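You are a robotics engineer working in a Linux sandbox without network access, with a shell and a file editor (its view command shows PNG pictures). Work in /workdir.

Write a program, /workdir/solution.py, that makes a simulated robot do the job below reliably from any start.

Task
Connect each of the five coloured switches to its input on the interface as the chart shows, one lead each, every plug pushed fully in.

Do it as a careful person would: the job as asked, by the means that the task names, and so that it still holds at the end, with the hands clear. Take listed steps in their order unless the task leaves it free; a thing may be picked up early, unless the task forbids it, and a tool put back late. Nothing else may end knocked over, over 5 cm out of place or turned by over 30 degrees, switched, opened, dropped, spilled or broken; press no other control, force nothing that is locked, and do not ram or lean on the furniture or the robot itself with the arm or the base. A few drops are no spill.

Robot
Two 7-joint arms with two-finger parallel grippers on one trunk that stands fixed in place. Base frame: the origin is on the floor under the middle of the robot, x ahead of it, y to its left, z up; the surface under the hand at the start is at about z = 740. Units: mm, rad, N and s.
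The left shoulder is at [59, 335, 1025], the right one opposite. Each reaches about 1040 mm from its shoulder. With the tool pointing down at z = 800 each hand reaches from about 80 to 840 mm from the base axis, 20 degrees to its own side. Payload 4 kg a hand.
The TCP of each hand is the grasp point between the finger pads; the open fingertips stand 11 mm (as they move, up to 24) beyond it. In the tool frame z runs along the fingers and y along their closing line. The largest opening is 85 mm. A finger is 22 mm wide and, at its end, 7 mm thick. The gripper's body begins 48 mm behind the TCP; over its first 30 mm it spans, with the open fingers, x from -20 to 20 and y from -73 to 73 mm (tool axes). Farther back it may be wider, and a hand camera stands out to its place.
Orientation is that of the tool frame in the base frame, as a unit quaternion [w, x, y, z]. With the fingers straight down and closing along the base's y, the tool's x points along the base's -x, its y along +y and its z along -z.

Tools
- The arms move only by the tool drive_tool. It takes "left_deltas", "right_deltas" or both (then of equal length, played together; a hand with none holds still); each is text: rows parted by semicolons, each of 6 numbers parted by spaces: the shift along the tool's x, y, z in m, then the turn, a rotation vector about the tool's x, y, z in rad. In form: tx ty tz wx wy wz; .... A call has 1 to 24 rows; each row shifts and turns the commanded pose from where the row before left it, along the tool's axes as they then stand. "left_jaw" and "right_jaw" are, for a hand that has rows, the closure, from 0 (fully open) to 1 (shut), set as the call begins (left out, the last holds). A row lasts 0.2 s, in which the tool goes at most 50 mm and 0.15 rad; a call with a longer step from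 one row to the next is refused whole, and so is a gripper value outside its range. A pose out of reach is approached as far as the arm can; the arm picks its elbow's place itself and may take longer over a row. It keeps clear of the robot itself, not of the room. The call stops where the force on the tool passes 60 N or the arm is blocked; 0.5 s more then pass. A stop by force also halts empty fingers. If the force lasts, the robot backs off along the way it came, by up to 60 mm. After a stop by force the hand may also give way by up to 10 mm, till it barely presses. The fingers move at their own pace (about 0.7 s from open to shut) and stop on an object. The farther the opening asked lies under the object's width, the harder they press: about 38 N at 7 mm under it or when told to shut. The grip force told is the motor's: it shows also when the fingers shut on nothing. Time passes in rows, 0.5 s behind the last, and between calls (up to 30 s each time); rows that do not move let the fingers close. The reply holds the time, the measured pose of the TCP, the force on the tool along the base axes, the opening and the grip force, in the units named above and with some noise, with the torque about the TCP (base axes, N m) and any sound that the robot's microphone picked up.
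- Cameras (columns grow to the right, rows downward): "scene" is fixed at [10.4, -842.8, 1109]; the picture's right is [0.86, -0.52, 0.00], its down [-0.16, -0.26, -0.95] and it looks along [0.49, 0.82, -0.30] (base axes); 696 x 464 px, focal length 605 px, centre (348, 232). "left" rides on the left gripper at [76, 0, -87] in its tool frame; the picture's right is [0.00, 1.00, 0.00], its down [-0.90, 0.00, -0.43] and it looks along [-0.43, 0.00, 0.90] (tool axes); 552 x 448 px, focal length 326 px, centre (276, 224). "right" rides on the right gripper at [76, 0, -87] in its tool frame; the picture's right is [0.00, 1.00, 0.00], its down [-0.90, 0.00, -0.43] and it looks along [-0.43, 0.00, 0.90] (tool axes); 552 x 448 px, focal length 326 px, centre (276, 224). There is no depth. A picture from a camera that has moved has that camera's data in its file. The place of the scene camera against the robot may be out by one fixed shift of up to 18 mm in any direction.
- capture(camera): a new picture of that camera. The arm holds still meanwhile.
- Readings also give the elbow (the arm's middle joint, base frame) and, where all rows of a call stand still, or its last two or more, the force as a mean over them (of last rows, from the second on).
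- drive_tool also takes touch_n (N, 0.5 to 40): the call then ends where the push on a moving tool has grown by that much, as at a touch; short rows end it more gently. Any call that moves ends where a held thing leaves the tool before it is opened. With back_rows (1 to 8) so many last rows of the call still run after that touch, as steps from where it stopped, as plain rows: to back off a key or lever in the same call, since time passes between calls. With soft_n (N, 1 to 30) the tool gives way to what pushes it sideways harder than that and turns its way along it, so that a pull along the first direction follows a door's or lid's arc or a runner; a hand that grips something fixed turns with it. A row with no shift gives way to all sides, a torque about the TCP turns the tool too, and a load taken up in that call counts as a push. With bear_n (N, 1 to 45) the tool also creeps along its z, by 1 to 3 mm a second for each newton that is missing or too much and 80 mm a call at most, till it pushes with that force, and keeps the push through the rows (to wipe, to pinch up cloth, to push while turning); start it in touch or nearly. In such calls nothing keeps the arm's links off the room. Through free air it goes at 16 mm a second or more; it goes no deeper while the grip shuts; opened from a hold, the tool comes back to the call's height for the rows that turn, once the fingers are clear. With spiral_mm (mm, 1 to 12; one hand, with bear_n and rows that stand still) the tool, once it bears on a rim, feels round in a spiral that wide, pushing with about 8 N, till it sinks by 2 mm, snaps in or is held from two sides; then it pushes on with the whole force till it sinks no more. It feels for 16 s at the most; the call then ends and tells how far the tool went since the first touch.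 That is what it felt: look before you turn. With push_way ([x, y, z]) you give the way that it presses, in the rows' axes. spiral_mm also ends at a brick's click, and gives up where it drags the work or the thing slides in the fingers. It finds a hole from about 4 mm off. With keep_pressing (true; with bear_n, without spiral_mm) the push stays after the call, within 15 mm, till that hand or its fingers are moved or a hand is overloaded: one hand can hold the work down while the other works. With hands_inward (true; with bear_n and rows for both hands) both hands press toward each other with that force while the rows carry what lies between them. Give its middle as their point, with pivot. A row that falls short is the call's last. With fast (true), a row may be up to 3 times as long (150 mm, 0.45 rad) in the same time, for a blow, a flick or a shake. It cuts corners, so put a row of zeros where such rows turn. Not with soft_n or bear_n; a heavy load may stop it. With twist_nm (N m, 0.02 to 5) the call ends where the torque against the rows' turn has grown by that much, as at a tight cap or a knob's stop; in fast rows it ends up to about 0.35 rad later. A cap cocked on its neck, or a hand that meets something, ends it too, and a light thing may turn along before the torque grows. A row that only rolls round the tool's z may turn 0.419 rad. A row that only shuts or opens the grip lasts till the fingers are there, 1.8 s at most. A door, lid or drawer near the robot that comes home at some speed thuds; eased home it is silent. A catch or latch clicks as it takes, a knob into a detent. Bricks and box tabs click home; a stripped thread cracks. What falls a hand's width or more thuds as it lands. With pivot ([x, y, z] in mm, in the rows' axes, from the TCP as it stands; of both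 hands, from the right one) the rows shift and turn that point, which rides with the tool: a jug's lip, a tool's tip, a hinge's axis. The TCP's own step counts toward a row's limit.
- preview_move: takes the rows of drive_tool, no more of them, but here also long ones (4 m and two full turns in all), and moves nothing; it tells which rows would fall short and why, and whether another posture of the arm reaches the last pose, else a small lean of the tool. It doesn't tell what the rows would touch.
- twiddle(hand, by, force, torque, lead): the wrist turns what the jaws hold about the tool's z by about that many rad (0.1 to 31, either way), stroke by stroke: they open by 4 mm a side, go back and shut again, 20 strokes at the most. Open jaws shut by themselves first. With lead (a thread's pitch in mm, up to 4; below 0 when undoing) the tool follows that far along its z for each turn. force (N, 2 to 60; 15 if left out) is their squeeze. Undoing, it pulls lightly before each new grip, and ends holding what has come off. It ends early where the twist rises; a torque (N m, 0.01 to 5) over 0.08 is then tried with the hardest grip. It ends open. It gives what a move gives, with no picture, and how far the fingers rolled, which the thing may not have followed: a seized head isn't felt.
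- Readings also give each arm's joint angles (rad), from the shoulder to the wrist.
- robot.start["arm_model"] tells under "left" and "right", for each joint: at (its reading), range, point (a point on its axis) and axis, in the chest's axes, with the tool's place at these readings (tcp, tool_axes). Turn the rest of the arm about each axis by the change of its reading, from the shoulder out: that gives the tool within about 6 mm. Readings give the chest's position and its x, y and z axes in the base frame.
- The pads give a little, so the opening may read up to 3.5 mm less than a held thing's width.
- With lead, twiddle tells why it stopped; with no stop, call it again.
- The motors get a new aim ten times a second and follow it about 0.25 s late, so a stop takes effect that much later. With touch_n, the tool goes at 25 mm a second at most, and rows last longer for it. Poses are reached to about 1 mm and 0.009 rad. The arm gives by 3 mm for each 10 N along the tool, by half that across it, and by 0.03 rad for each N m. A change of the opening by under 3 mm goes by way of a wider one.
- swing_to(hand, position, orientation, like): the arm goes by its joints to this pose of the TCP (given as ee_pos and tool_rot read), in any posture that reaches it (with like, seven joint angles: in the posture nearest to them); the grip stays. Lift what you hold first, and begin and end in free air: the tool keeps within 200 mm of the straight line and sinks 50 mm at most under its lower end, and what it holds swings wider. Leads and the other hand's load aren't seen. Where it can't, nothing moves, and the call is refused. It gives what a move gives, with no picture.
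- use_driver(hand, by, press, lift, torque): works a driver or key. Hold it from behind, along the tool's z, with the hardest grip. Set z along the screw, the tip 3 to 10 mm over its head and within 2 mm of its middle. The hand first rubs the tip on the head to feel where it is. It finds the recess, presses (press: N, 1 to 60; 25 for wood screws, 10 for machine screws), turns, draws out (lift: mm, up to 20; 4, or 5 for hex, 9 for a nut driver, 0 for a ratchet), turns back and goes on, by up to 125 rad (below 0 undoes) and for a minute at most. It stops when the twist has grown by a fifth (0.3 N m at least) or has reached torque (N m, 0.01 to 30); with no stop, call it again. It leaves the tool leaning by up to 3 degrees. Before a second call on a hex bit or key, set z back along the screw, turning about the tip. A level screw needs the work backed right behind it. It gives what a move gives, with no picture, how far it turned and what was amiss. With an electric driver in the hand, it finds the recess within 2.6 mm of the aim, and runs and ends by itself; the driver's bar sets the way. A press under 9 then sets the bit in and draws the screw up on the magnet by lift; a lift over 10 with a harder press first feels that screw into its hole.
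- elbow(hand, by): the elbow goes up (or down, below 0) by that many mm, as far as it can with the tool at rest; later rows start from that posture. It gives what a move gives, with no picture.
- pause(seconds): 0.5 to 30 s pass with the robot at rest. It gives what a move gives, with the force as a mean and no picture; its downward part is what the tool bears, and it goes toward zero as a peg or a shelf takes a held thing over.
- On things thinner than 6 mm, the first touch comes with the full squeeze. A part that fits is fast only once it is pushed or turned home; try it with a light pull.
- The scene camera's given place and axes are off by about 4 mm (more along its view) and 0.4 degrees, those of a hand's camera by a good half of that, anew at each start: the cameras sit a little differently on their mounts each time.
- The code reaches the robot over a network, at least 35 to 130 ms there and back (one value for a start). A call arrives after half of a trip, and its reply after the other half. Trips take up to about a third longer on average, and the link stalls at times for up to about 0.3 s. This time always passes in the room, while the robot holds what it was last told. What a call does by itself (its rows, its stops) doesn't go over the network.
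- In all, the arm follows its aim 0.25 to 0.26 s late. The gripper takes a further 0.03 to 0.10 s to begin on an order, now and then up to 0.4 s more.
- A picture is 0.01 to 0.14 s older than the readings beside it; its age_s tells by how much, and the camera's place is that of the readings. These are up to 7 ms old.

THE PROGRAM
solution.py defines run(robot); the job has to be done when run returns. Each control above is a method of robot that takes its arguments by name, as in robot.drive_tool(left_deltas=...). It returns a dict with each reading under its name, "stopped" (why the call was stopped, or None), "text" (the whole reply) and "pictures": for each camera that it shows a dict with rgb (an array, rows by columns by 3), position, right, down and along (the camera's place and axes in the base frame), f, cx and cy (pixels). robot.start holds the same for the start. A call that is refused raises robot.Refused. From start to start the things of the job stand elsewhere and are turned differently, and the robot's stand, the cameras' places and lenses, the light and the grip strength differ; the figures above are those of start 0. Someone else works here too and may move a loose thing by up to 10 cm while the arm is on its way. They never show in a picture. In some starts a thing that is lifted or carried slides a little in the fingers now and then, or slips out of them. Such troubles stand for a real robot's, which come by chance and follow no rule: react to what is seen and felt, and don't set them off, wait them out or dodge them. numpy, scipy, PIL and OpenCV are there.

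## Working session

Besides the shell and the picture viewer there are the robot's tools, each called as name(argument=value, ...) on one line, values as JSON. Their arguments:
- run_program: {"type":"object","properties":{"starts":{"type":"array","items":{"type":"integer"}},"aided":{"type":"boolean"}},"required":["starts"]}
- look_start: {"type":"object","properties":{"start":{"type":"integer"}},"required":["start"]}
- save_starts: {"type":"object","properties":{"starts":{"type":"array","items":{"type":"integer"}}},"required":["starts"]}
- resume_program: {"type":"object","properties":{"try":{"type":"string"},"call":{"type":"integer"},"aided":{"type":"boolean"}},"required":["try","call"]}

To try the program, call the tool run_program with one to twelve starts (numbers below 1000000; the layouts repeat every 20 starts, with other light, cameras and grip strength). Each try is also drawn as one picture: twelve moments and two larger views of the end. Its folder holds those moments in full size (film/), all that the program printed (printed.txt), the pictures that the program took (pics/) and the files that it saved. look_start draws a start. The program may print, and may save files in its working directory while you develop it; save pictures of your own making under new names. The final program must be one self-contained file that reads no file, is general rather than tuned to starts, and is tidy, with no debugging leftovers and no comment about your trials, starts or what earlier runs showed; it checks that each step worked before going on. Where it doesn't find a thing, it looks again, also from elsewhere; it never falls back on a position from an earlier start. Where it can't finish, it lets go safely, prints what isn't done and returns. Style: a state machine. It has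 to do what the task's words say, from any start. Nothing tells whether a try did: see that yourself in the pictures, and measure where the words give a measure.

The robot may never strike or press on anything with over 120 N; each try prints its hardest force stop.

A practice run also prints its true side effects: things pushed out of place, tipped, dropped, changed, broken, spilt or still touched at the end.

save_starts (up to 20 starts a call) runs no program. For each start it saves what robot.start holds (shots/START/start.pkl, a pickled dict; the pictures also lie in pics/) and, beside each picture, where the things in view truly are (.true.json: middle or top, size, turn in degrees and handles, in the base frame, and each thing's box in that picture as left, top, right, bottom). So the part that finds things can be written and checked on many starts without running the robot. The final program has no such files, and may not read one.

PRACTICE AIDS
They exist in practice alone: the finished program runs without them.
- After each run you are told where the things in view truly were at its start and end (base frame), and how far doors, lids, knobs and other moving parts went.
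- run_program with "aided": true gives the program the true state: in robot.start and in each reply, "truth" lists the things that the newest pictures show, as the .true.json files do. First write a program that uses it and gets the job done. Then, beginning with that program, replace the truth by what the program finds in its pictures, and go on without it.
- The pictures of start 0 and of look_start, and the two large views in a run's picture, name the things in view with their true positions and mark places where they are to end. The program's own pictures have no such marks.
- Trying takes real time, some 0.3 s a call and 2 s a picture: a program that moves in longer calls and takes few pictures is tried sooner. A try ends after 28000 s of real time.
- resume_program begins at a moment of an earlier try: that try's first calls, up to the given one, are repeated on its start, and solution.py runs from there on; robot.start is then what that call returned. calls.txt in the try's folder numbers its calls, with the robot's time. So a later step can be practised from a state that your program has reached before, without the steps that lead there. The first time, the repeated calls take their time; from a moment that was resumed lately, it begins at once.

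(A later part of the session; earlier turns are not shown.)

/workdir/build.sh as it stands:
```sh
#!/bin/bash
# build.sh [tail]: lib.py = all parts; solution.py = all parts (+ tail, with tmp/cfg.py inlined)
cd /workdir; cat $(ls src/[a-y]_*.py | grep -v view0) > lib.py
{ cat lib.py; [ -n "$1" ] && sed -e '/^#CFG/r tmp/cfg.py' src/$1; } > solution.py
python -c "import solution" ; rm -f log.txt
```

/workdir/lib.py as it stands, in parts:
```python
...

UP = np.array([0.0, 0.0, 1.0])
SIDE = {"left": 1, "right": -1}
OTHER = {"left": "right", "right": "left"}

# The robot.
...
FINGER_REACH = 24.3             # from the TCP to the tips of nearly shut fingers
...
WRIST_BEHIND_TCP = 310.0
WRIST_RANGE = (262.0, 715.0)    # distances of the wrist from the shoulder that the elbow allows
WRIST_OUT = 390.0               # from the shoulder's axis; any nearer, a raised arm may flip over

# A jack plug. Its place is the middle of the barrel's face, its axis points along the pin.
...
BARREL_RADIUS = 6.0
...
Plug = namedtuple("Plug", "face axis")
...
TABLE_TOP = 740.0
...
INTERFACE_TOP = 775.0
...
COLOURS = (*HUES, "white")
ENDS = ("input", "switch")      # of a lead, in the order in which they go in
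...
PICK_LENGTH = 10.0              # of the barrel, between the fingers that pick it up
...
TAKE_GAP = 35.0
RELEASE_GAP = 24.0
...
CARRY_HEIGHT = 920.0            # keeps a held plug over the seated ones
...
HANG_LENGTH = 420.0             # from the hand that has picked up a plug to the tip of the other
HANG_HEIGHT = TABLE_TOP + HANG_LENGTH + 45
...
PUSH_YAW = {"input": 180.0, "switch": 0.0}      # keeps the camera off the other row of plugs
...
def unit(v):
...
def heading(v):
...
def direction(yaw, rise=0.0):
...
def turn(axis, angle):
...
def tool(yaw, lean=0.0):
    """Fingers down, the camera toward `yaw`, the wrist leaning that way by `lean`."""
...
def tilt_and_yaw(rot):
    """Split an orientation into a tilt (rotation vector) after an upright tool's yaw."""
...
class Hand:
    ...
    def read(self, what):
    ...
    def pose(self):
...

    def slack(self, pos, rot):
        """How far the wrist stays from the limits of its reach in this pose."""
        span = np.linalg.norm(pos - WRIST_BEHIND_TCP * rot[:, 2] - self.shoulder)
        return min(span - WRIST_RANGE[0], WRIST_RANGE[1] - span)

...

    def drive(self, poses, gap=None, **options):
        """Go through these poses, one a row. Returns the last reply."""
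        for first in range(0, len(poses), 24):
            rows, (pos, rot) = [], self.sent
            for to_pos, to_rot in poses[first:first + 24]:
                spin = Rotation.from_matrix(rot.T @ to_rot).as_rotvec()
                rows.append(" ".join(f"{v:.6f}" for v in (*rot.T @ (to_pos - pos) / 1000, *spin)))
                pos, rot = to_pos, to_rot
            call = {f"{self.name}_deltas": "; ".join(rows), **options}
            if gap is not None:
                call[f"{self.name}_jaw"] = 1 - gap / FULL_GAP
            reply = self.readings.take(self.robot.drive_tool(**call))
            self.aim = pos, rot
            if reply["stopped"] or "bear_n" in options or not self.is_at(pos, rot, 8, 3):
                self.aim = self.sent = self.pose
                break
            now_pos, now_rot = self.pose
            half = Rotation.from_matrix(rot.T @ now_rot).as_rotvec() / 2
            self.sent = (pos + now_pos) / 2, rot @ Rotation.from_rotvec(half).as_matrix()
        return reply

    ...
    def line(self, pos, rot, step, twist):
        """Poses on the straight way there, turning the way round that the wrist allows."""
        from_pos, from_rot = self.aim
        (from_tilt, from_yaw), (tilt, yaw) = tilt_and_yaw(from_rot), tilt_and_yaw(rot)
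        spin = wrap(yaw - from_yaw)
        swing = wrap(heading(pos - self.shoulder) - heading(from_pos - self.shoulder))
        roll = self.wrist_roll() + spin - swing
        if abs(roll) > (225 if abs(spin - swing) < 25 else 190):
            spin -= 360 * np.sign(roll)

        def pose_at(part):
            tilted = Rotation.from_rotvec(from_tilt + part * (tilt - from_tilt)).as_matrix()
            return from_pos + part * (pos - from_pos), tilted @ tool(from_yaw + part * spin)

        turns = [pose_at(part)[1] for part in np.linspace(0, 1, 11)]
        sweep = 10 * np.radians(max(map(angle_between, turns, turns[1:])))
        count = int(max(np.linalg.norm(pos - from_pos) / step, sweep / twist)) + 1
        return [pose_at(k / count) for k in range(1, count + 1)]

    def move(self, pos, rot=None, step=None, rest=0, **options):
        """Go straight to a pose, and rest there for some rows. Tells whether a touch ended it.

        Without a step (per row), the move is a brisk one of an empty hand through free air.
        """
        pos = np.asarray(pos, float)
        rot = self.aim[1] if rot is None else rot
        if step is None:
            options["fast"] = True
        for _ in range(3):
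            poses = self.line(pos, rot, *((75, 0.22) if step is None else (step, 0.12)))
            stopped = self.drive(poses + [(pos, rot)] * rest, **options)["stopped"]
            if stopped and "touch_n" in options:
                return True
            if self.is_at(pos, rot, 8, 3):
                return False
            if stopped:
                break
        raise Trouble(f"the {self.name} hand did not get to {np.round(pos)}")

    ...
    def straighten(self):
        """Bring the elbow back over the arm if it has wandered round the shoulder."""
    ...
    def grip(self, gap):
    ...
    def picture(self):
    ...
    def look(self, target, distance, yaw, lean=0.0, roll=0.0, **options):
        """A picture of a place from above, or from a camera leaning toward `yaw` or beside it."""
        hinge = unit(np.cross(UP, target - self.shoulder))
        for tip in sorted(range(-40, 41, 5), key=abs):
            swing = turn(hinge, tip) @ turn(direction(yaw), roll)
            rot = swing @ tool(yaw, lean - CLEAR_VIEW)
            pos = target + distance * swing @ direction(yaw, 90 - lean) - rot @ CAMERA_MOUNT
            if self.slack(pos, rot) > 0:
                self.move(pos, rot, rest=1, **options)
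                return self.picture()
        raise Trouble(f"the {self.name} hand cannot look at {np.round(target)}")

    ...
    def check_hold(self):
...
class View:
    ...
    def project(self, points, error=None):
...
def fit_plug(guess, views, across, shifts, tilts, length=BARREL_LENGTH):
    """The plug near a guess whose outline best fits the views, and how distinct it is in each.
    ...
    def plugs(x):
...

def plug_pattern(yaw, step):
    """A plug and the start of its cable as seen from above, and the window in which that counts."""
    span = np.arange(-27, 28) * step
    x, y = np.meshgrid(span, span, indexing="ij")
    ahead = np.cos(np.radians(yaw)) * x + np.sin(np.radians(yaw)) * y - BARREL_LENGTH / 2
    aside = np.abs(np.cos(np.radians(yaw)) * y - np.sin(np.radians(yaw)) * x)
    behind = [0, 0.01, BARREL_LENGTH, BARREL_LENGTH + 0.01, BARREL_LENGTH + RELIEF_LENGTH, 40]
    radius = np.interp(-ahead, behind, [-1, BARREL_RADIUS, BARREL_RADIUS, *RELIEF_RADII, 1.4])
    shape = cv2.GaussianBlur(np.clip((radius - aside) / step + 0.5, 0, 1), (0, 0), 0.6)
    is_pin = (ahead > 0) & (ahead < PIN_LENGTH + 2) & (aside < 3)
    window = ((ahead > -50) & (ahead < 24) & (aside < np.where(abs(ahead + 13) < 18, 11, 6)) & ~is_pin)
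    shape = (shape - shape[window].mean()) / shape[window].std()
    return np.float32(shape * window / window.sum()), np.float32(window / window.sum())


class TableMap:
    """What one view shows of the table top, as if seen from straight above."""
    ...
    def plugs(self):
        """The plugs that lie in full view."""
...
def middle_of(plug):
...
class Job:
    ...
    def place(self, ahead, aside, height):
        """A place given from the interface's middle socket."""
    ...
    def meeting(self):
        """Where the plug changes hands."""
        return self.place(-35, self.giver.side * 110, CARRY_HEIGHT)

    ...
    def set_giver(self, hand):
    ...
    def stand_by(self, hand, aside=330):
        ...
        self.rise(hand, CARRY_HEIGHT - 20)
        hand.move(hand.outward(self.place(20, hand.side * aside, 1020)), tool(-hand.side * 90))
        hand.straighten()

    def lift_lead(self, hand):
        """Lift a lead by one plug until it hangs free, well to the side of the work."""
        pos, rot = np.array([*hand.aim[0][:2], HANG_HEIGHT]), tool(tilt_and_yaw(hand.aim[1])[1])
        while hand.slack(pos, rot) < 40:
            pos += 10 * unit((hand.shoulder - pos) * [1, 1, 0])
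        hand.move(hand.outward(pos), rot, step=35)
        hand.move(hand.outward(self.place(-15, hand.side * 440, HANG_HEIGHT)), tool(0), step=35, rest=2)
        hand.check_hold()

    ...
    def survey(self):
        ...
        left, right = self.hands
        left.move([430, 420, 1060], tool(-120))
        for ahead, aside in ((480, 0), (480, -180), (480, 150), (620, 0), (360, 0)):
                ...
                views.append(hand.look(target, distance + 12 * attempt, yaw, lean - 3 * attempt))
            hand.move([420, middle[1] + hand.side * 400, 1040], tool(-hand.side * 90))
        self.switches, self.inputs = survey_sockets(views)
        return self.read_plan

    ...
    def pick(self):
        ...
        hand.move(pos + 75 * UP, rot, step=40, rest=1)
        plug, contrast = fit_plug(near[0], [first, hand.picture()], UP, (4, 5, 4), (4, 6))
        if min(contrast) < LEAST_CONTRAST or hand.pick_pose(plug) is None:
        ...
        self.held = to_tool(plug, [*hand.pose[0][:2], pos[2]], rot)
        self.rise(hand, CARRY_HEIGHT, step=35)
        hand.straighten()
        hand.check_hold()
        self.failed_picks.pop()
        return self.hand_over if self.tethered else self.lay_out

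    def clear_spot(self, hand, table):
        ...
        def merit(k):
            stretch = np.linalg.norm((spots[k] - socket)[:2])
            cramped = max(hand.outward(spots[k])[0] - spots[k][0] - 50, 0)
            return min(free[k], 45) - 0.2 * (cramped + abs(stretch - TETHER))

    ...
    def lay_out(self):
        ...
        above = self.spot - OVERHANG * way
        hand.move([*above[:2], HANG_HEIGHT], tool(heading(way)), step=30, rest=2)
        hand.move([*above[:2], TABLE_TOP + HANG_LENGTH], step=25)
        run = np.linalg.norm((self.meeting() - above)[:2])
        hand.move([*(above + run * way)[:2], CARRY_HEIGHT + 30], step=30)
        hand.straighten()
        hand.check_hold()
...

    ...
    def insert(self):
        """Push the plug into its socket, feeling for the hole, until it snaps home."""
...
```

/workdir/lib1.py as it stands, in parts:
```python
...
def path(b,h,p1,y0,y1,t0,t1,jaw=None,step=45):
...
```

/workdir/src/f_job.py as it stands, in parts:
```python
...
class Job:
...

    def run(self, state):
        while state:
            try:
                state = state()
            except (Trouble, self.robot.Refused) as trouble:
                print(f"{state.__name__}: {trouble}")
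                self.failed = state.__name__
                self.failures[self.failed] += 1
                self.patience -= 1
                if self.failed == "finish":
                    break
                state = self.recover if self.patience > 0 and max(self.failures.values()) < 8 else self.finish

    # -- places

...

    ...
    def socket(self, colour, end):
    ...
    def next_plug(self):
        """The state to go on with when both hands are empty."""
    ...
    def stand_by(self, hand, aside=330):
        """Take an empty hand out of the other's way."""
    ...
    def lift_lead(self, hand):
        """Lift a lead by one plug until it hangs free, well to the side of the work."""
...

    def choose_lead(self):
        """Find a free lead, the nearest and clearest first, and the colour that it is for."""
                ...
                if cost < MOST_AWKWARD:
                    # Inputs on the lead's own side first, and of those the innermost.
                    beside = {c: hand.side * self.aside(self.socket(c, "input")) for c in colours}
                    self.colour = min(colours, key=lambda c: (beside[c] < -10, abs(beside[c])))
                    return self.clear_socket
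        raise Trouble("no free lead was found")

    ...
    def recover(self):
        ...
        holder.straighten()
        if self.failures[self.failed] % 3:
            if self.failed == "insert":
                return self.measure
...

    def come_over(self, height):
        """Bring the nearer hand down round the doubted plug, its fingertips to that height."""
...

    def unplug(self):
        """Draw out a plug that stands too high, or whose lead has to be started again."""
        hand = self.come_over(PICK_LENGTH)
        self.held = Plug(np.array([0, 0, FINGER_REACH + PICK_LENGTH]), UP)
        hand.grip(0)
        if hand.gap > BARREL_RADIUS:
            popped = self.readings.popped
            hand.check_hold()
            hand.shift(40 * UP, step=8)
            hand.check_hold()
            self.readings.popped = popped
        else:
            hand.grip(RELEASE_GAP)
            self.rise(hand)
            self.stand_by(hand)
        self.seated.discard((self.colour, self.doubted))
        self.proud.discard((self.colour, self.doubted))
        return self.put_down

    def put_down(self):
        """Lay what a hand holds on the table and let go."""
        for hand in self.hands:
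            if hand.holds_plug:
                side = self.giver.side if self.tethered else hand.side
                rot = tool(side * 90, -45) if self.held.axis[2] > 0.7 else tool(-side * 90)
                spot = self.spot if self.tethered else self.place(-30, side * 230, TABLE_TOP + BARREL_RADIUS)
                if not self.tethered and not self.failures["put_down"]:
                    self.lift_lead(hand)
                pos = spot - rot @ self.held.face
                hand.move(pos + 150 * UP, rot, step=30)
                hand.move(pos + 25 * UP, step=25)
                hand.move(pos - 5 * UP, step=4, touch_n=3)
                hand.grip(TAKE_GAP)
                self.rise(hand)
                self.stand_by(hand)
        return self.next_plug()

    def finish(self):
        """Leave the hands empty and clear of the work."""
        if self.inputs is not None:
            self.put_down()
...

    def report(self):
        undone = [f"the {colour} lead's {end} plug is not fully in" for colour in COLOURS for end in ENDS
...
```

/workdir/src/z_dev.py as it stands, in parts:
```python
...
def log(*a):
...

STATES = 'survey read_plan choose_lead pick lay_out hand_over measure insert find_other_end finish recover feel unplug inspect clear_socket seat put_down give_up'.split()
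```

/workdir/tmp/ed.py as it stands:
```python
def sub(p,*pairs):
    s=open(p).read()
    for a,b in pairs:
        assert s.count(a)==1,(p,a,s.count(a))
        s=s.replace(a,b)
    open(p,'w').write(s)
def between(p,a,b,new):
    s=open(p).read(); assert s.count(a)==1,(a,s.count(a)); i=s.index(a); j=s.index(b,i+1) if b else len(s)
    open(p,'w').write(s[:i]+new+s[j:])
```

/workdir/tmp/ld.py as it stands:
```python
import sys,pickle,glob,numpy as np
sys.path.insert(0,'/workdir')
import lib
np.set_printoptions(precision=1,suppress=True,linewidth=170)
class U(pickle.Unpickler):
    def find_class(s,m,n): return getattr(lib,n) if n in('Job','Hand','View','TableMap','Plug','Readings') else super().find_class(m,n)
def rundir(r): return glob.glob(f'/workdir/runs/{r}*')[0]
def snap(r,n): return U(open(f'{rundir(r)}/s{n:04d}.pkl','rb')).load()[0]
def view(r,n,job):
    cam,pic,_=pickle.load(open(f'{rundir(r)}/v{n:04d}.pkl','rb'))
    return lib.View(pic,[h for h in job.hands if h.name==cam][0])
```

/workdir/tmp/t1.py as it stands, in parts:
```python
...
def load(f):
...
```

View /workdir/tmp/v.png

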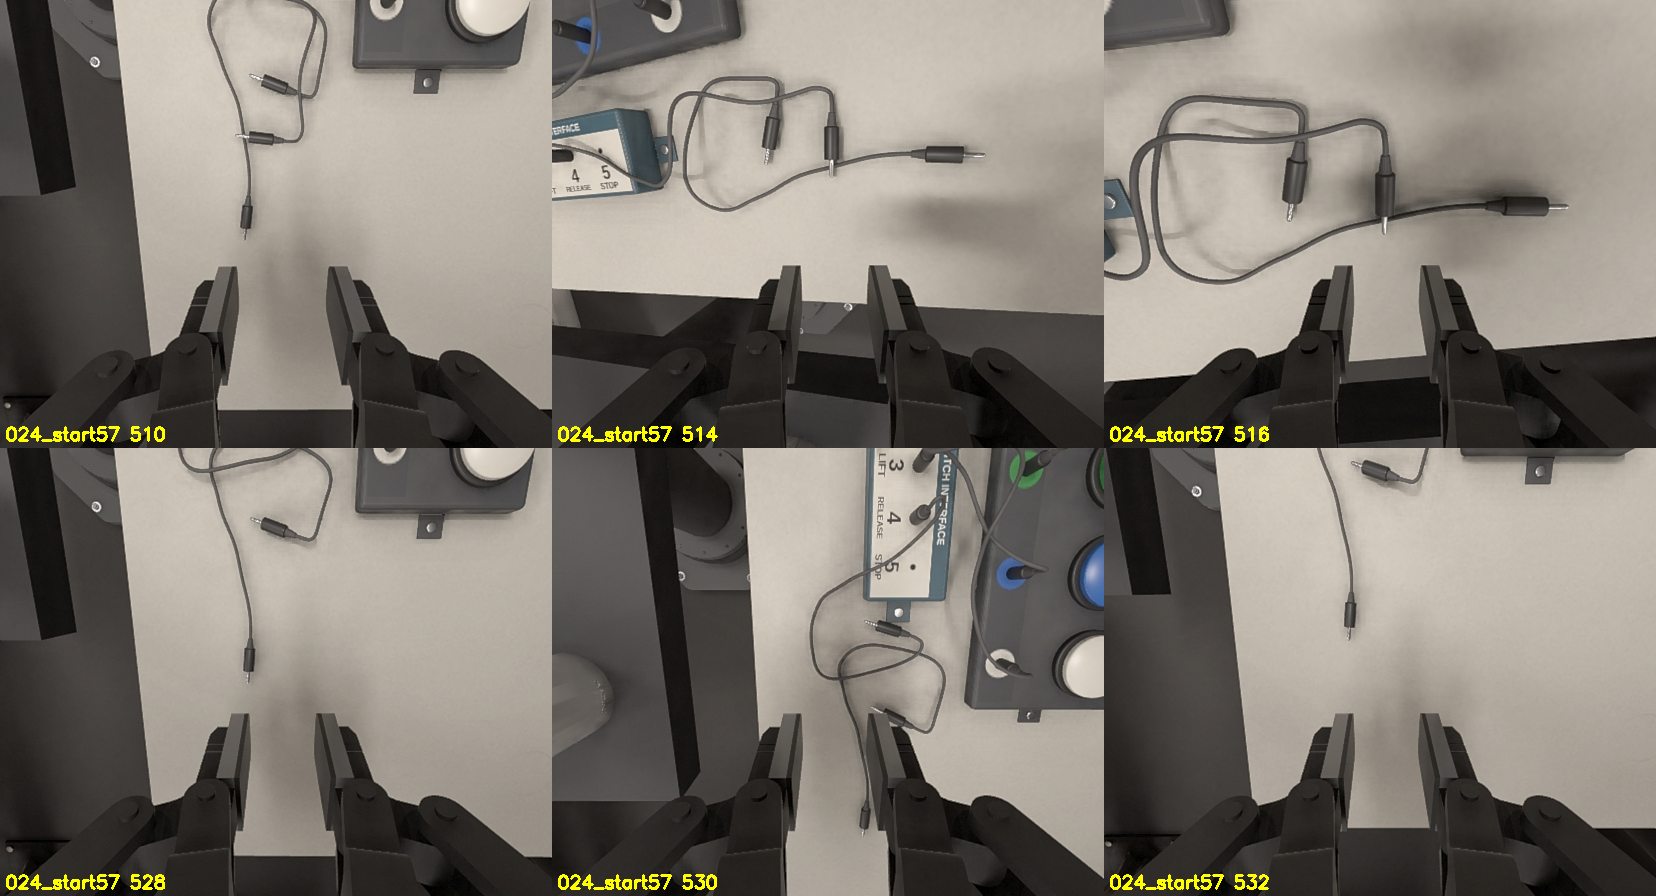

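```bash
cd /workdir && cp -r src tmp/src_v2 && cat > tmp/e1.py <<'E'
import sys; sys.path.insert(0,'tmp')
from ed import *
sub('src/a_head.py',
('UP = np.array([0.0, 0.0, 1.0])\n','AHEAD, UP = np.array([1.0, 0.0, 0.0]), np.array([0.0, 0.0, 1.0])\n'),
('''WRIST_OUT = 390.0               # from the shoulder's axis; any nearer, a raised arm may flip over
''','''FOREARM = 314.0
STEEPEST_ELBOW = (88.0, 412.0)  # out from and over the shoulder; any steeper, the arm may flip over
NEAREST_MEETING = 380.0         # ahead of the robot, where both arms have room
'''),
('OTHER = {"left": "right", "right": "left"}\n',''))
between('src/b_motion.py','    def slack(self','    def drive(self','''    def wrist(self, pos, rot):
        """Where the wrist is in this pose, from the shoulder."""
        return pos - WRIST_BEHIND_TCP * rot[:, 2] - self.shoulder

    def slack(self, pos, rot):
        """How far the wrist stays from the limits of its reach in this pose."""
        span = np.linalg.norm(self.wrist(pos, rot))
        return min(span - WRIST_RANGE[0], WRIST_RANGE[1] - span)

    def crowding(self, pos, rot):
        """How much farther ahead this pose has to be to keep the upper arm off the vertical."""
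        ahead, aside, height = self.wrist(pos, rot)
        least = STEEPEST_ELBOW[0] + np.sqrt(max(FOREARM ** 2 - (height - STEEPEST_ELBOW[1]) ** 2, 0))
        return max(np.sqrt(max(least ** 2 - aside ** 2, 0)) - ahead, 0)

    def outward(self, pos, rot):
        return pos + self.crowding(pos, rot) * AHEAD, rot

    def tipped(self, pos, rot):
        """That pose, leaning toward or away from the shoulder as far as the arm needs."""
        hinge = unit(np.cross(UP, pos - self.shoulder))
        return pos, max((turn(hinge, tip) @ rot for tip in sorted(range(-30, 11, 5), key=abs)),
                        key=lambda rot: min(self.slack(pos, rot) - 25, 0) - self.crowding(pos, rot))

''')
between('src/b_motion.py','        def pose_at(part):','    def move(self','''        allowed = max(self.crowding(from_pos, from_rot), self.crowding(pos, rot))

        def pose_at(part):
            tilted = Rotation.from_rotvec(from_tilt + part * (tilt - from_tilt)).as_matrix()
            at, turned = from_pos + part * (pos - from_pos), tilted @ tool(from_yaw + part * spin)
            return at + max(self.crowding(at, turned) - allowed, 0) * AHEAD, turned

        places, turns = zip(*map(pose_at, np.linspace(0, 1, 21)))
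        length = 20 * np.linalg.norm(np.diff(places, axis=0), axis=1).max()
        sweep = 20 * np.radians(max(map(angle_between, turns, turns[1:])))
        count = int(max(length / step, sweep / twist)) + 1
        return [pose_at(k / count) for k in range(1, count + 1)]

''')
sub('src/b_motion.py',
('''            spin -= 360 * np.sign(roll)

        allowed''','''            spin -= 360 * np.sign(roll)
        allowed'''),
('"""Poses on the straight way there, turning the way round that the wrist allows."""','"""Poses on the way there: as straight as the shoulder allows, turning as the wrist does."""'),
('            if self.slack(pos, rot) > 0:\n                self.move(pos, rot, rest=1','            if self.slack(pos, rot) > 0 and not self.crowding(pos, rot):\n                self.move(pos, rot, rest=1'))
sub('src/e_plugs.py',('def plug_pattern(','''def fit_lying_plug(guess, views):
    """As fit_plug, for a plug on the table, whose cable may hold its back end up."""
    starts = [Plug(guess.face, direction(heading(guess.axis), -droop)) for droop in (0, 11, 22)]
    return max((fit_plug(start, views, UP, (4, 4, 4), (6, 6)) for start in starts),
               key=lambda fit: sum(fit[1]))


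def plug_pattern('''))
sub('src/f_job.py',
('''        return self.place(-35, self.giver.side * 110, CARRY_HEIGHT)''','''        place = self.place(-35, self.giver.side * 110, CARRY_HEIGHT)
        return place + max(NEAREST_MEETING - place[0], 0) * AHEAD'''),
('''hand.move(hand.outward(self.place(20, hand.side * aside, 1020)), tool(-hand.side * 90))''','''hand.move(*hand.outward(self.place(20, hand.side * aside, 1020), tool(-hand.side * 90)))'''),
('''        pos, rot = np.array([*hand.aim[0][:2], HANG_HEIGHT]), tool(tilt_and_yaw(hand.aim[1])[1])
        while hand.slack(pos, rot) < 40:
            pos += 10 * unit((hand.shoulder - pos) * [1, 1, 0])
        hand.move(hand.outward(pos), rot, step=35)
        hand.move(hand.outward(self.place(-15, hand.side * 440, HANG_HEIGHT)), tool(0), step=35, rest=2)
''','''        above = np.array([*hand.aim[0][:2], HANG_HEIGHT])
        hand.move(*hand.outward(*hand.tipped(above, tool(tilt_and_yaw(hand.aim[1])[1]))), step=35)
        hand.move(*hand.outward(self.place(-15, hand.side * 440, HANG_HEIGHT), tool(0)), step=35, rest=2)
'''),
('''        left.move([430, 420, 1060], tool(-120))''','''        left.move([450, 420, 1060], tool(-120))'''),
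('''            hand.move([420, middle[1] + hand.side * 400, 1040], tool(-hand.side * 90))
''','''            hand.move([450, middle[1] + hand.side * 400, 1040], tool(-hand.side * 90))
            hand.straighten()
'''),
('fit_plug(near[0], [first, hand.picture()], UP, (4, 5, 4), (4, 6))','fit_lying_plug(near[0], [first, hand.picture()])'),
('''        self.rise(hand, CARRY_HEIGHT, step=35)
        hand.straighten()
        hand.check_hold()
        self.failed_picks.pop()''','''        hand.move(*hand.outward(np.array([*pos[:2], CARRY_HEIGHT]), rot), step=35)
        hand.straighten()
        hand.check_hold()
        self.failed_picks.pop()'''),
('''            cramped = max(hand.outward(spots[k])[0] - spots[k][0] - 50, 0)
''','''            cramped = max(hand.crowding(spots[k] + HANG_LENGTH * UP, tool(0)) - 60, 0)
'''),
('''        hand.move([*above[:2], HANG_HEIGHT], tool(heading(way)), step=30, rest=2)
''','''        hand.move(*hand.tipped(np.array([*above[:2], HANG_HEIGHT]), tool(heading(way))), step=30, rest=2)
'''),
('''        hand.move([*(above + run * way)[:2], CARRY_HEIGHT + 30], step=30)
''','''        hand.move(*hand.tipped(np.array([*(above + run * way)[:2], CARRY_HEIGHT + 30]), tool(heading(way))), step=30)
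'''),
)
E
python tmp/e1.py && ./build.sh && cat > tmp/t11.py <<'E'
import sys,re,time; sys.path.insert(0,'/workdir/tmp')
from ld import *
from lib import *
for r in sys.argv[1:]:
  L=open(rundir(r)+'/log.txt').read()
  for m in re.finditer(r'== pick @(\d+)(.*?)(?===)',L,re.S):
    caps=[int(x) for x in re.findall(r'\[(\d+)\] capture',m[2])]
    if len(caps)<2: continue
    job=snap(r,int(m[1])); v=[view(r,n,job) for n in caps[-2:]]
    mid=middle_of(job.plug)
    near=[p for p in TableMap(v[0]).plugs() if np.linalg.norm(middle_of(p)-mid)<15]
    if not near: print('none'); continue
    o,co=fit_plug(near[0],v,UP,(4,5,4),(4,6))
    t=time.time(); p,c=fit_lying_plug(near[0],v); t=time.time()-t
    rise=lambda p:round(np.degrees(np.arcsin(p.axis[2])))
    print(r[:3],r[-2:],m[1],'z %.1f'%p.face[2],'d',p.face-o.face,'rise',rise(o),rise(p),'c %.2f %.2f -> %.2f %.2f'%(*co,*c),'%.1fs'%t)
E
python tmp/t11.py 012 015_start22 015_start37 024_start57
```

```text
012 12 21 z 745.4 d [ 0.2 -0.1  0.6] rise 1 3 c 0.63 0.44 -> 0.64 0.44 0.3s
012 12 56 z 746.5 d [-0.1 -0.2  0.8] rise 1 3 c 0.61 0.49 -> 0.62 0.49 0.3s
012 12 85 z 746.1 d [ 0.  -0.   0.4] rise 2 2 c 0.60 0.46 -> 0.60 0.47 0.4s
012 12 119 z 746.1 d [-0.2  0.   0.6] rise 1 2 c 0.59 0.44 -> 0.60 0.43 0.4s
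012 12 150 z 745.5 d [ 0.1 -0.1  0.5] rise 2 3 c 0.61 0.53 -> 0.62 0.52 0.4s
012 12 186 z 746.4 d [-0.1  0.   0.5] rise 1 2 c 0.61 0.47 -> 0.62 0.47 0.4s
012 12 219 z 746.2 d [ 0.  -0.   0.4] rise 0 1 c 0.59 0.48 -> 0.58 0.48 0.4s
012 12 256 z 743.9 d [-0.1 -0.  -1.6] rise 0 -7 c 0.54 0.41 -> 0.54 0.42 0.2s
012 12 285 z 743.0 d [ 0.3  0.2 -0.9] rise -1 -4 c 0.60 0.44 -> 0.59 0.45 0.4s
012 12 320 z 745.2 d [0.1 0.  0.2] rise 0 0 c 0.61 0.47 -> 0.61 0.47 0.3s
015 22 21 z 744.4 d [-0.1  0.1 -0.6] rise 0 -2 c 0.45 0.45 -> 0.45 0.45 0.3s
015 22 57 z 746.7 d [ 0.  -0.  -0.3] rise 0 -1 c 0.51 0.44 -> 0.51 0.44 0.3s
015 22 124 z 745.2 d [ 0.1 -0.1  0. ] rise 1 3 c 0.40 0.41 -> 0.41 0.41 0.3s
015 22 140 z 744.9 d [0.  0.  0.1] rise 3 2 c 0.39 0.38 -> 0.39 0.38 0.3s
015 22 170 z 745.7 d [0.  0.  0.3] rise 2 3 c 0.52 0.42 -> 0.52 0.42 0.3s
015 22 204 z 746.1 d [-0.1 -0.1  0.5] rise 1 3 c 0.52 0.42 -> 0.53 0.42 0.3s
015 22 236 z 744.3 d [ 0.6 -0.3  1. ] rise 0 -1 c 0.47 0.51 -> 0.47 0.51 0.3s
015 22 271 z 746.6 d [-0.  -0.1  0.6] rise 2 4 c 0.53 0.37 -> 0.53 0.36 0.3s
015 22 304 z 746.1 d [-0.  -0.1  0.2] rise 1 2 c 0.58 0.50 -> 0.58 0.50 0.4s
015 22 338 z 744.1 d [-0.2 -0.2 -1.1] rise 0 -6 c 0.52 0.36 -> 0.53 0.39 0.4s
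015 22 368 z 745.7 d [-0.  -0.   0.1] rise 2 2 c 0.57 0.46 -> 0.57 0.47 0.4s
015 22 415 z 745.5 d [ 0.3 -0.   0.9] rise 1 1 c 0.60 0.38 -> 0.61 0.41 0.3s
015 37 21 z 745.9 d [-0.1 -0.   0.6] rise 0 2 c 0.62 0.51 -> 0.62 0.51 0.3s
015 37 58 z 746.4 d [-0.  -0.1  0.2] rise 0 1 c 0.62 0.51 -> 0.62 0.51 0.4s
015 37 89 z 746.5 d [-0.  -0.1  0.7] rise 0 2 c 0.61 0.55 -> 0.61 0.55 0.4s
015 37 126 z 745.1 d [ 0.1  0.1 -0.9] rise -1 -5 c 0.61 0.45 -> 0.61 0.45 0.4s
015 37 174 z 744.7 d [-0.1  0.1 -0.8] rise 0 -4 c 0.58 0.48 -> 0.58 0.48 0.3s
015 37 211 z 746.9 d [ 0.1 -0.1 -0.2] rise 0 -1 c 0.60 0.39 -> 0.60 0.39 0.4s
015 37 246 z 744.6 d [-0.  -0.1  0.3] rise 2 3 c 0.48 0.44 -> 0.48 0.44 0.4s
015 37 283 z 745.1 d [-0.1  0.  -0.4] rise 2 0 c 0.52 0.40 -> 0.51 0.40 0.3s
015 37 315 z 745.6 d [0.  0.  0.1] rise 1 2 c 0.48 0.42 -> 0.49 0.42 0.4s
015 37 366 z 746.6 d [-0.  0. -0.] rise 2 2 c 0.61 0.48 -> 0.61 0.48 0.3s
015 37 424 z 745.5 d [0.  0.  0.4] rise 1 3 c 0.47 0.43 -> 0.49 0.43 0.4s
015 37 461 z 745.5 d [-0.1  0.   0.9] rise 0 3 c 0.49 0.42 -> 0.51 0.42 0.3s
024 57 23 z 745.7 d [-0.  -0.1  0.5] rise 0 2 c 0.61 0.49 -> 0.61 0.49 0.3s
024 57 65 z 745.6 d [ 0.1 -0.1  0.4] rise 2 3 c 0.59 0.52 -> 0.60 0.52 0.3s
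024 57 102 z 746.0 d [-0.1  0.   0.6] rise 1 3 c 0.60 0.50 -> 0.60 0.50 0.3s
024 57 145 z 744.4 d [-0.1 -0.   0.2] rise 2 2 c 0.63 0.49 -> 0.63 0.49 0.2s
024 57 181 z 745.3 d [-0.1 -0.1  0.3] rise 1 2 c 0.58 0.49 -> 0.59 0.49 0.2s
024 57 224 z 745.3 d [-0.  -0.1  0.4] rise 2 3 c 0.60 0.45 -> 0.61 0.45 0.4s
024 57 265 z 744.1 d [-0.1  0.1 -1.2] rise 1 -4 c 0.55 0.41 -> 0.54 0.43 0.3s
024 57 307 z 743.6 d [-1.5  0.1 -6.6] rise 2 -11 c 0.54 0.19 -> 0.55 0.41 0.3s
024 57 318 z 750.3 d [ 0.  -0.1 -0.3] rise 2 1 c 0.53 0.22 -> 0.52 0.22 0.3s
024 57 329 z 750.4 d [ 0.   0.  -0.1] rise 2 1 c 0.54 0.23 -> 0.54 0.23 0.3s
024 57 364 z 745.2 d [-0.   0.  -0.2] rise 1 0 c 0.53 0.46 -> 0.53 0.46 0.4s
024 57 405 z 745.3 d [ 1.3  2.8 -5.5] rise -2 -18 c 0.24 0.21 -> 0.38 0.45 0.3s
024 57 416 z 742.5 d [-0.2  2.  -8.5] rise -3 -24 c 0.41 0.23 -> 0.45 0.45 0.2s
024 57 427 z 744.3 d [ 0.1  2.6 -6.4] rise -1 -18 c 0.41 0.18 -> 0.40 0.44 0.3s
024 57 470 z 745.6 d [-0.  -0.  -0.1] rise 3 2 c 0.57 0.50 -> 0.57 0.50 0.2s
024 57 512 z 747.7 d [ 0.  -0.   0.1] rise 3 3 c 0.44 0.38 -> 0.44 0.38 0.3s
```

```bash
cd /workdir && cat > tmp/t12.py <<'E'
import sys,re,time; sys.path.insert(0,'/workdir/tmp')
from ld import *
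from lib import *
from PIL import Image
def crop(v,plugs,S=6,R=34):
    c=v.project(middle_of(plugs[0])).round().astype(int)
    im=cv2.getRectSubPix(v.rgb,(2*R+1,2*R+1),tuple(map(float,c)))
    im=cv2.resize((255*(im/255)**.75).astype(np.uint8),None,fx=S,fy=S,interpolation=cv2.INTER_CUBIC)
    for p,col in zip(plugs,((255,0,0),(0,255,0))):
        a=unit(np.cross(p.axis,UP)); b=np.cross(p.axis,a); t=np.linspace(0,2*np.pi,30)[:,None]
        for off,r in ((0,6),(-26,6),(14,1.75),(-36,2.3)):
            px=(v.project(p.face+off*p.axis+r*(np.cos(t)*a+np.sin(t)*b))-c+R+.5)*S
            cv2.polylines(im,[px.astype(np.int32)],True,col,1)
    return im
rows=[]
for r,s,a,b in (('024_start57',307,309,311),('024_start57',318,320,322),('024_start57',405,407,409),('024_start57',416,418,420)):
    job=snap(r,s); v=[view(r,n,job) for n in (a,b)]
    mid=middle_of(job.plug)
    near=[p for p in TableMap(v[0]).plugs() if np.linalg.norm(middle_of(p)-mid)<15]
    p,c=fit_lying_plug(near[0],v)
    rows.append(np.vstack([crop(x,[p,near[0]]) for x in v]))
    print([x.eye-p.face for x in v])
Image.fromarray(np.hstack(rows)).save('/workdir/tmp/v.png')
E
python tmp/t12.py
```

```text
[array([ 64.7,  43.8, 247.7]), array([-36.8,  68.4, 179.5])]
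[array([ 64.4,  45.1, 242. ]), array([-36.7,  69.1, 174. ])]
[array([ 70.6, -33.6, 246.1]), array([ 36.6,  65.1, 180.3])]
[array([ 70. , -34.7, 250. ]), array([ 37.5,  66.9, 182.7])]
```

View /workdir/tmp/v.png

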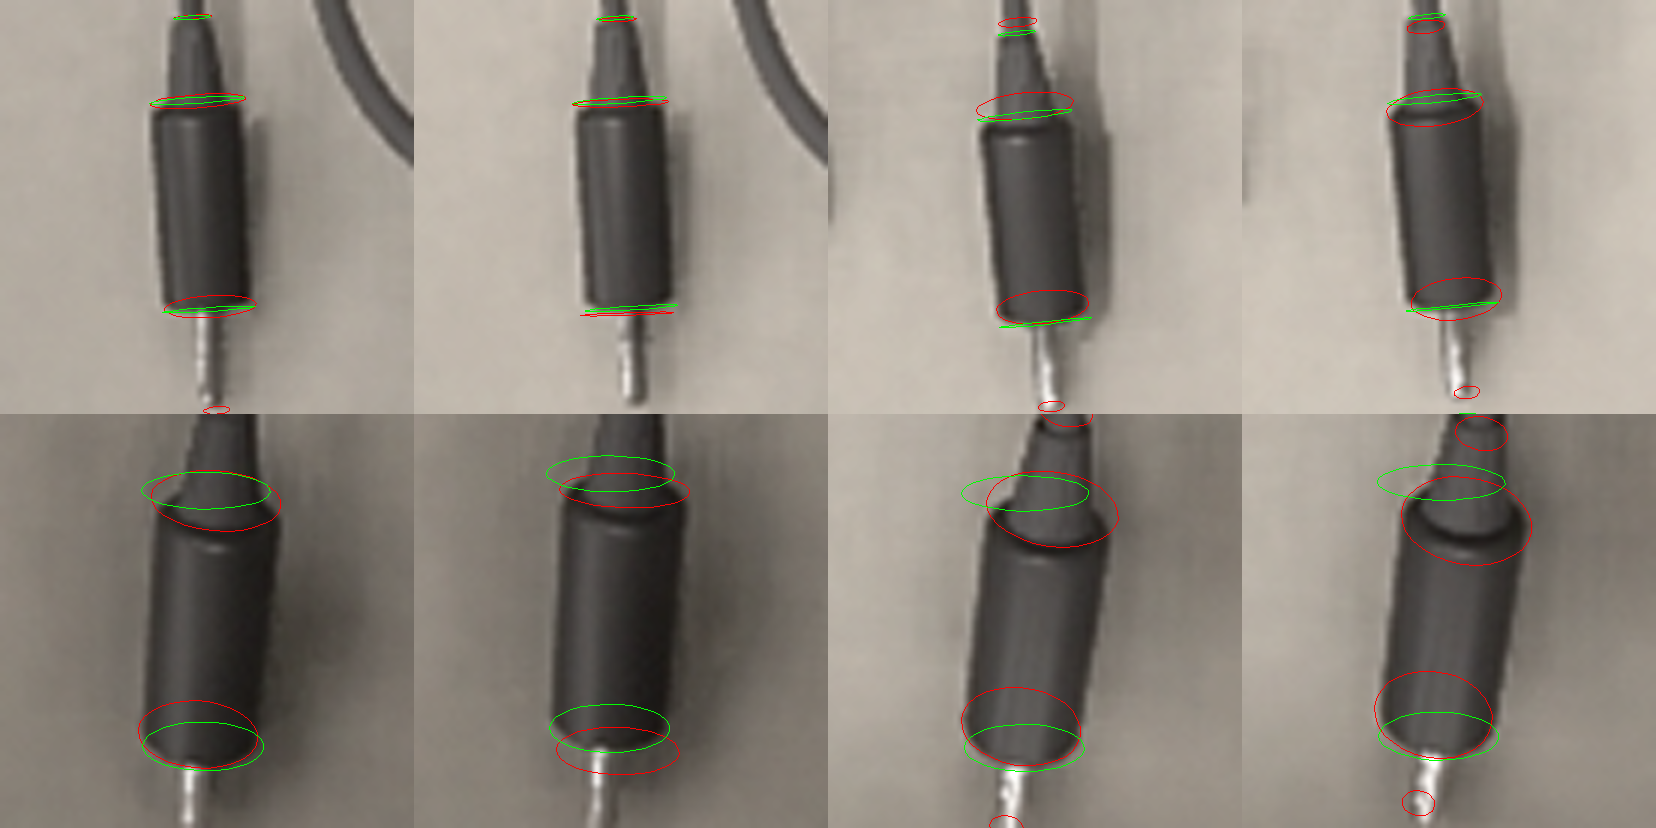

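```bash
cd /workdir && python - <<'E'
import sys; sys.path.insert(0,'tmp')
from ed import *
between('src/e_plugs.py','    starts = [Plug(guess.face, direction','def plug_pattern(','''    starts = [Plug(guess.face, direction(heading(guess.axis), -droop)) for droop in range(0, 31, 6)]
    return max((fit_plug(start, views, UP, (4, 2.5, 4), (1.5, 6)) for start in starts),
               key=lambda fit: sum(fit[1]) + 0.2 * fit[0].axis[2])


''')
E
./build.sh; python tmp/t11.py 012 015_start22 015_start37 024_start57 | awk '{print}' | cut -c1-100 | tail -32;  python tmp/t12.py
```

```text
015 22 304 z 745.8 d [ 0.   0.1 -0.1] rise 1 0 c 0.58 0.50 -> 0.58 0.50 0.8s
015 22 338 z 744.2 d [-0.2 -0.2 -1. ] rise 0 -6 c 0.52 0.36 -> 0.53 0.39 0.8s
015 22 368 z 745.3 d [ 0.  -0.  -0.3] rise 2 0 c 0.57 0.46 -> 0.57 0.46 0.8s
015 22 415 z 745.5 d [0.2 0.  0.8] rise 1 1 c 0.60 0.38 -> 0.61 0.41 0.8s
015 37 21 z 745.3 d [ 0.  -0.   0.1] rise 0 0 c 0.62 0.51 -> 0.62 0.51 0.9s
015 37 58 z 746.0 d [-0.1  0.1 -0.2] rise 0 0 c 0.62 0.51 -> 0.62 0.52 0.8s
015 37 89 z 746.0 d [ 0.  -0.1  0.2] rise 0 0 c 0.61 0.55 -> 0.61 0.55 0.8s
015 37 126 z 746.3 d [-0.  -0.   0.2] rise -1 -1 c 0.61 0.45 -> 0.61 0.45 0.8s
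015 37 174 z 745.6 d [ 0.  -0.   0.1] rise 0 0 c 0.58 0.48 -> 0.58 0.48 0.8s
015 37 211 z 747.1 d [-0.  0.  0.] rise 0 0 c 0.60 0.39 -> 0.60 0.39 0.8s
015 37 246 z 743.9 d [-0.   0.  -0.5] rise 2 0 c 0.48 0.44 -> 0.47 0.44 0.8s
015 37 283 z 745.1 d [-0.1  0.  -0.5] rise 2 0 c 0.52 0.40 -> 0.50 0.40 0.8s
015 37 315 z 745.1 d [ 0.   0.  -0.3] rise 1 0 c 0.48 0.42 -> 0.47 0.42 0.8s
015 37 366 z 746.1 d [-0.2  0.1 -0.6] rise 2 0 c 0.61 0.48 -> 0.61 0.47 0.8s
015 37 424 z 745.0 d [-0. -0. -0.] rise 1 0 c 0.47 0.43 -> 0.46 0.43 0.9s
015 37 461 z 745.0 d [-0.1 -0.1  0.3] rise 0 0 c 0.49 0.42 -> 0.50 0.42 0.9s
024 57 23 z 745.1 d [-0.   0.  -0.1] rise 0 0 c 0.61 0.49 -> 0.61 0.49 0.8s
024 57 65 z 744.8 d [ 0.   0.1 -0.4] rise 2 0 c 0.59 0.52 -> 0.58 0.52 0.9s
024 57 102 z 745.3 d [ 0.  -0.  -0.1] rise 1 0 c 0.60 0.50 -> 0.59 0.50 0.9s
024 57 145 z 743.8 d [-0.   0.2 -0.4] rise 2 0 c 0.63 0.49 -> 0.63 0.48 0.8s
024 57 181 z 744.8 d [ 0.  -0.  -0.1] rise 1 0 c 0.58 0.49 -> 0.58 0.49 0.8s
024 57 224 z 744.4 d [ 0.1  0.1 -0.5] rise 2 0 c 0.60 0.45 -> 0.60 0.45 0.8s
024 57 265 z 745.1 d [-0.   0.1 -0.2] rise 1 0 c 0.55 0.41 -> 0.55 0.41 0.8s
024 57 307 z 746.6 d [-1.2  0.2 -3.7] rise 2 0 c 0.54 0.19 -> 0.57 0.38 0.8s
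024 57 318 z 747.0 d [-0.7  0.1 -3.7] rise 2 -1 c 0.53 0.22 -> 0.57 0.35 0.8s
024 57 329 z 746.8 d [-1.1  0.1 -3.7] rise 2 0 c 0.54 0.23 -> 0.58 0.38 0.8s
024 57 364 z 745.2 d [-0.1  0.  -0.2] rise 1 0 c 0.53 0.46 -> 0.53 0.46 0.8s
024 57 405 z 743.0 d [ 0.8  2.2 -7.8] rise -2 -24 c 0.24 0.21 -> 0.43 0.48 0.7s
024 57 416 z 742.8 d [-0.1  2.1 -8.2] rise -3 -24 c 0.41 0.23 -> 0.45 0.45 0.8s
024 57 427 z 744.3 d [ 0.2  2.6 -6.4] rise -1 -19 c 0.41 0.18 -> 0.40 0.45 0.8s
024 57 470 z 745.1 d [-0.1 -0.1 -0.6] rise 3 0 c 0.57 0.50 -> 0.57 0.51 0.7s
024 57 512 z 746.3 d [-0.1  0.4 -1.3] rise 3 0 c 0.44 0.38 -> 0.38 0.36 0.8s
[array([ 64.4,  43.7, 244.7]), array([-37.1,  68.3, 176.5])]
[array([ 65.2,  44.9, 245.3]), array([-36. ,  68.9, 177.3])]
[array([ 71.1, -33. , 248.4]), array([ 37.1,  65.7, 182.5])]
[array([ 69.9, -34.8, 249.7]), array([ 37.4,  66.8, 182.4])]
```

```bash
cd /workdir && cat > tmp/e2.py <<'E'
import sys; sys.path.insert(0,'tmp')
from ed import *
between('src/f_job.py','    def run(self, state):','    # -- places','''    def run(self, state):
        while state and self.failures["finish"] < 5:
            try:
                state = state()
            except Exception as trouble:        # of whatever kind: a hand may still hold a plug
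                print(f"{state.__name__}: {trouble}")
                self.failed = state.__name__
                self.failures[self.failed] += 1
                self.patience -= 1
                hopeless = self.patience <= 0 or max(self.failures.values()) >= 8 or self.failed == "finish"
                state = self.finish if hopeless else self.recover

''')
sub('src/f_job.py',
('''        if self.failures[self.failed] % 3:
''','''        if self.failed in ("unplug", "draw_out"):
            return self.draw_out
        if self.failures[self.failed] % 3:
'''))
between('src/f_job.py','    def unplug(self):','    def report(self):','''    def unplug(self):
        """Take hold of a plug that stands too high, or whose lead has to be started again."""
        hand = self.come_over(PICK_LENGTH)
        self.held = Plug(np.array([0, 0, FINGER_REACH + PICK_LENGTH]), UP)
        hand.grip(0)
        if hand.gap > BARREL_RADIUS:
            hand.check_hold()
        else:                       # it has come out already
            hand.grip(RELEASE_GAP)
            self.rise(hand)
            self.stand_by(hand)
        return self.draw_out

    def draw_out(self):
        """Pull that plug out of its socket."""
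        popped = self.readings.popped
        for hand in self.hands:
            if hand.holds_plug:
                self.rise(hand, INTERFACE_TOP + 75, step=8)
                hand.check_hold()
        self.readings.popped = popped
        self.seated.discard((self.colour, self.doubted))
        self.proud.discard((self.colour, self.doubted))
        return self.put_down

    def carry_off(self, hand, attempt):
        """Bring a held plug down to just over the table, beside the work."""
        if not self.tethered:
            spot = self.place(-20, hand.side * 230, TABLE_TOP)
            if attempt == 0:
                self.lift_lead(hand)
        elif self.spot is None or attempt > 0:
            spot = self.place(-20, np.copysign(200, self.aside(self.socket(self.colour, "input"))), TABLE_TOP)
        else:
            spot = self.spot
        side = np.sign(self.aside(spot))
        rot = tool(side * 90, -45) if self.held.axis[2] > 0.7 else tool(-side * 90)
        pos = spot - rot @ self.held.face
        hand.move(*hand.tipped(pos + 155 * UP, rot), step=30)
        hand.move(*hand.tipped(pos + 30 * UP, rot), step=25)

    def put_down(self):
        """Set down what a hand holds and let go: where it is, if it cannot be carried off."""
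        attempt = self.failures["put_down"] + self.failures["finish"]
        for hand in self.hands:
            if hand.holds_plug:
                if attempt < 2:
                    self.carry_off(hand, attempt)
                if attempt < 4:
                    hand.move([*hand.aim[0][:2], TABLE_TOP], step=4, touch_n=3)
                hand.grip(TAKE_GAP)
                self.rise(hand)
                self.stand_by(hand)
        return self.next_plug()

    def finish(self):
        """Leave the hands empty and clear of the work."""
        if self.inputs is not None:
            self.put_down()
            for hand in self.hands:
                self.stand_by(hand, 400)
        return None

''')
sub('src/z_dev.py',("put_down give_up","put_down draw_out"))
E
python tmp/e2.py; cp tmp/cfg0.py tmp/cfg.py; ./build.sh z_dev.py; python tmp/vv.py 024_start44 2 1 21 36
```

```text
(no output)
```

View /workdir/tmp/v.png

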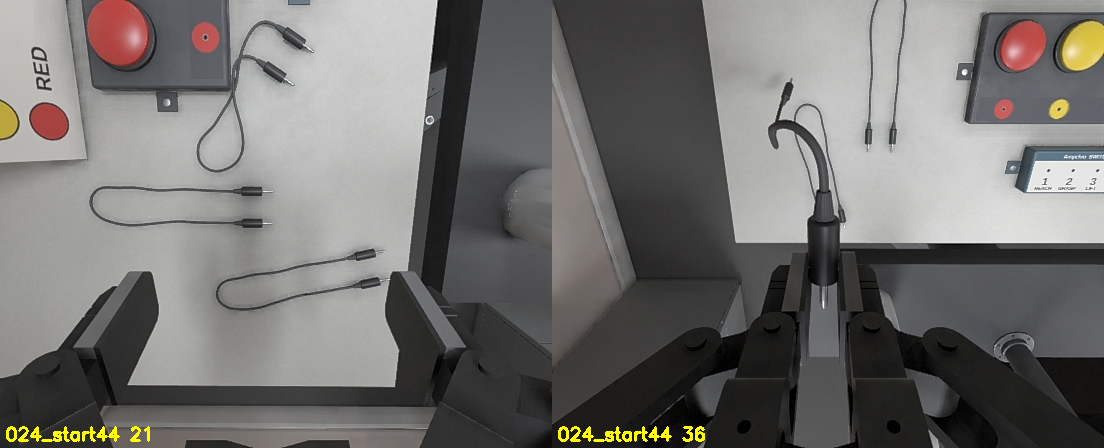

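```bash
cd /workdir && cat > tmp/reach.py <<'E'
import sys; sys.path.insert(0,'/workdir/tmp')
from ld import *
from lib import *
import glob,json
job=snap('024_start57',307)
lay=set()
for f in glob.glob('/workdir/shots/*/pics/*.true.json')+glob.glob('/workdir/shots/*/*.true.json'):
    t=json.load(open(f)); t=t if isinstance(t,list) else t.get('things',t)
    for o in t:
        for c,d in (('red',170),('yellow',85),('green',0),('blue',-85),('white',-170)):
            if o['name']==c+' access switch': lay.add((round(o['middle'][0]),round(o['middle'][1]-d),int(f.split('/')[3])%20))
print(sorted(lay))
for X,Y in sorted({l[:2] for l in lay}):
    job.inputs={k:np.array([X-178,Y+120-40*k,775.]) for k in range(1,6)}
    job.switches={c:np.array([X-84,Y+d,765.]) for c,d in (('red',170),('yellow',85),('green',0),('blue',-85),('white',-170))}
    out=[]
    def chk(name,h,pos,rot):
        s,c=h.slack(pos,rot),h.crowding(pos,rot)
        if s<10 or c>0: out.append(f'{name}:{h.name[0]} s{s:.0f} c{c:.0f}')
    held=Plug(np.array([0,0,35.]),UP); gh=Plug(np.array([1,0,19.]),-AHEAD)
    for g in job.hands:
        job.set_giver(g); t=job.taker
        rot=tool(-g.side*90,-45); pos=job.meeting()-rot@gh.face; chk('meet',g,pos,rot)
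        p,r=pos+rot@[38.3,0,19],-rot[:,::-1]; chk('take',t,p,r); chk('take-70',t,p-70*r[:,2],r)
        chk('hang',g,*g.outward(job.place(-15,g.side*440,HANG_HEIGHT),tool(0)))
        for a,s in ((-70,145),(60,145),(-70,285),(60,285),(0,215)):
            p,r=g.tipped(job.place(a,g.side*s,HANG_HEIGHT),tool(0)); 
            if g.slack(p,r)<10: chk(f'lay{a},{s}',g,p,r)
        for c in COLOURS:
            for e in ENDS:
                sock=job.socket(c,e); rot=tool(PUSH_YAW[e])
                chk(f'{c}{e[0]}hi',t,np.array([*sock[:2],920]),rot); chk(f'{c}{e[0]}lo',t,sock+35*UP,rot)
    print(X,Y,out)
E
python tmp/reach.py
```

```text
Traceback (most recent call last):
  File "/workdir/tmp/reach.py", line 11, in <module>
    if o['name']==c+' access switch': lay.add((round(o['middle'][0]),round(o['middle'][1]-d),int(f.split('/')[3])%20))
                                                     ~^^^^^^^^^^
KeyError: 'middle'
```

```bash
cd /workdir && f=$(ls shots/0/pics/*.true.json shots/0/*.true.json 2>/dev/null | head -1); python -c "
import json,sys
t=json.load(open('$f')); print(type(t)); t=t if isinstance(t,list) else t['things']; print([o for o in t if 'switch' in o['name']][:1])"
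```

```text
<class 'dict'>
[{'name': 'red access switch', 'centre': [542.0, 150.0, 780.0], 'handles': [[542.0, 150.0, 787.0]], 'moves': 'slides', 'axis': [0.0, 0.0, -1.0], 'now': -0.0, 'shut_open': [0.0, 3.0], 'box': [181, 164, 235, 215]}]
```

```bash
cd /workdir && sed -i "s/o\['middle'\]/o['centre']/g" tmp/reach.py && python tmp/reach.py
```

```text
[(542, -70, 6), (542, -20, 0), (542, -20, 4), (542, -20, 10), (542, -20, 15), (542, -20, 18), (542, 30, 7), (542, 30, 12), (542, 30, 13), (542, 80, 3), (592, -120, 8), (592, -120, 17), (592, -70, 16), (592, -20, 2), (592, -20, 19), (592, 30, 11), (592, 30, 14), (592, 80, 1), (642, -70, 5), (642, 80, 9)]
542 -70 ['whiteshi:l s-14 c0']
542 -20 []
542 30 []
542 80 ['redshi:r s-23 c0', 'redslo:r s1 c0']
592 -120 ['blueshi:l s-16 c0', 'blueslo:l s8 c0', 'whiteshi:l s-81 c0', 'whiteslo:l s-59 c0']
592 -70 ['whiteshi:l s-43 c0', 'whiteslo:l s-19 c0']
592 -20 ['whiteshi:l s-5 c0']
592 30 ['redshi:r s-14 c0']
592 80 ['redshi:r s-51 c0', 'redslo:r s-28 c0']
642 -70 ['blueshi:l s-14 c0', 'whiteshi:l s-73 c0', 'whiteslo:l s-51 c0']
642 80 ['redshi:r s-81 c0', 'redslo:r s-59 c0', 'yellowshi:r s-21 c0', 'yellowslo:r s3 c0']
```

```bash
cd /workdir && python - <<'E'
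import sys; sys.path.insert(0,'tmp')
from ed import *
sub('src/f_job.py',
('''                    # Inputs on the lead's own side first, and of those the innermost.
                    beside = {c: hand.side * self.aside(self.socket(c, "input")) for c in colours}
                    self.colour = min(colours, key=lambda c: (beside[c] < -10, abs(beside[c])))
''','''                    self.colour = min(colours, key=self.colour_rank)
'''),
('''    def choose_lead(self):''','''    def colour_rank(self, colour):
        """Switches in reach first, then inputs on the lead's own side, and of those the innermost."""
        beside = self.giver.side * self.aside(self.socket(colour, "input"))
        over_switch = np.array([*self.socket(colour, "switch")[:2], CARRY_HEIGHT])
        return self.taker.slack(over_switch, tool(0)) < -15, beside < -10, abs(beside)

    def choose_lead(self):'''))
E
./build.sh z_dev.py
```

```text
(no output)
```

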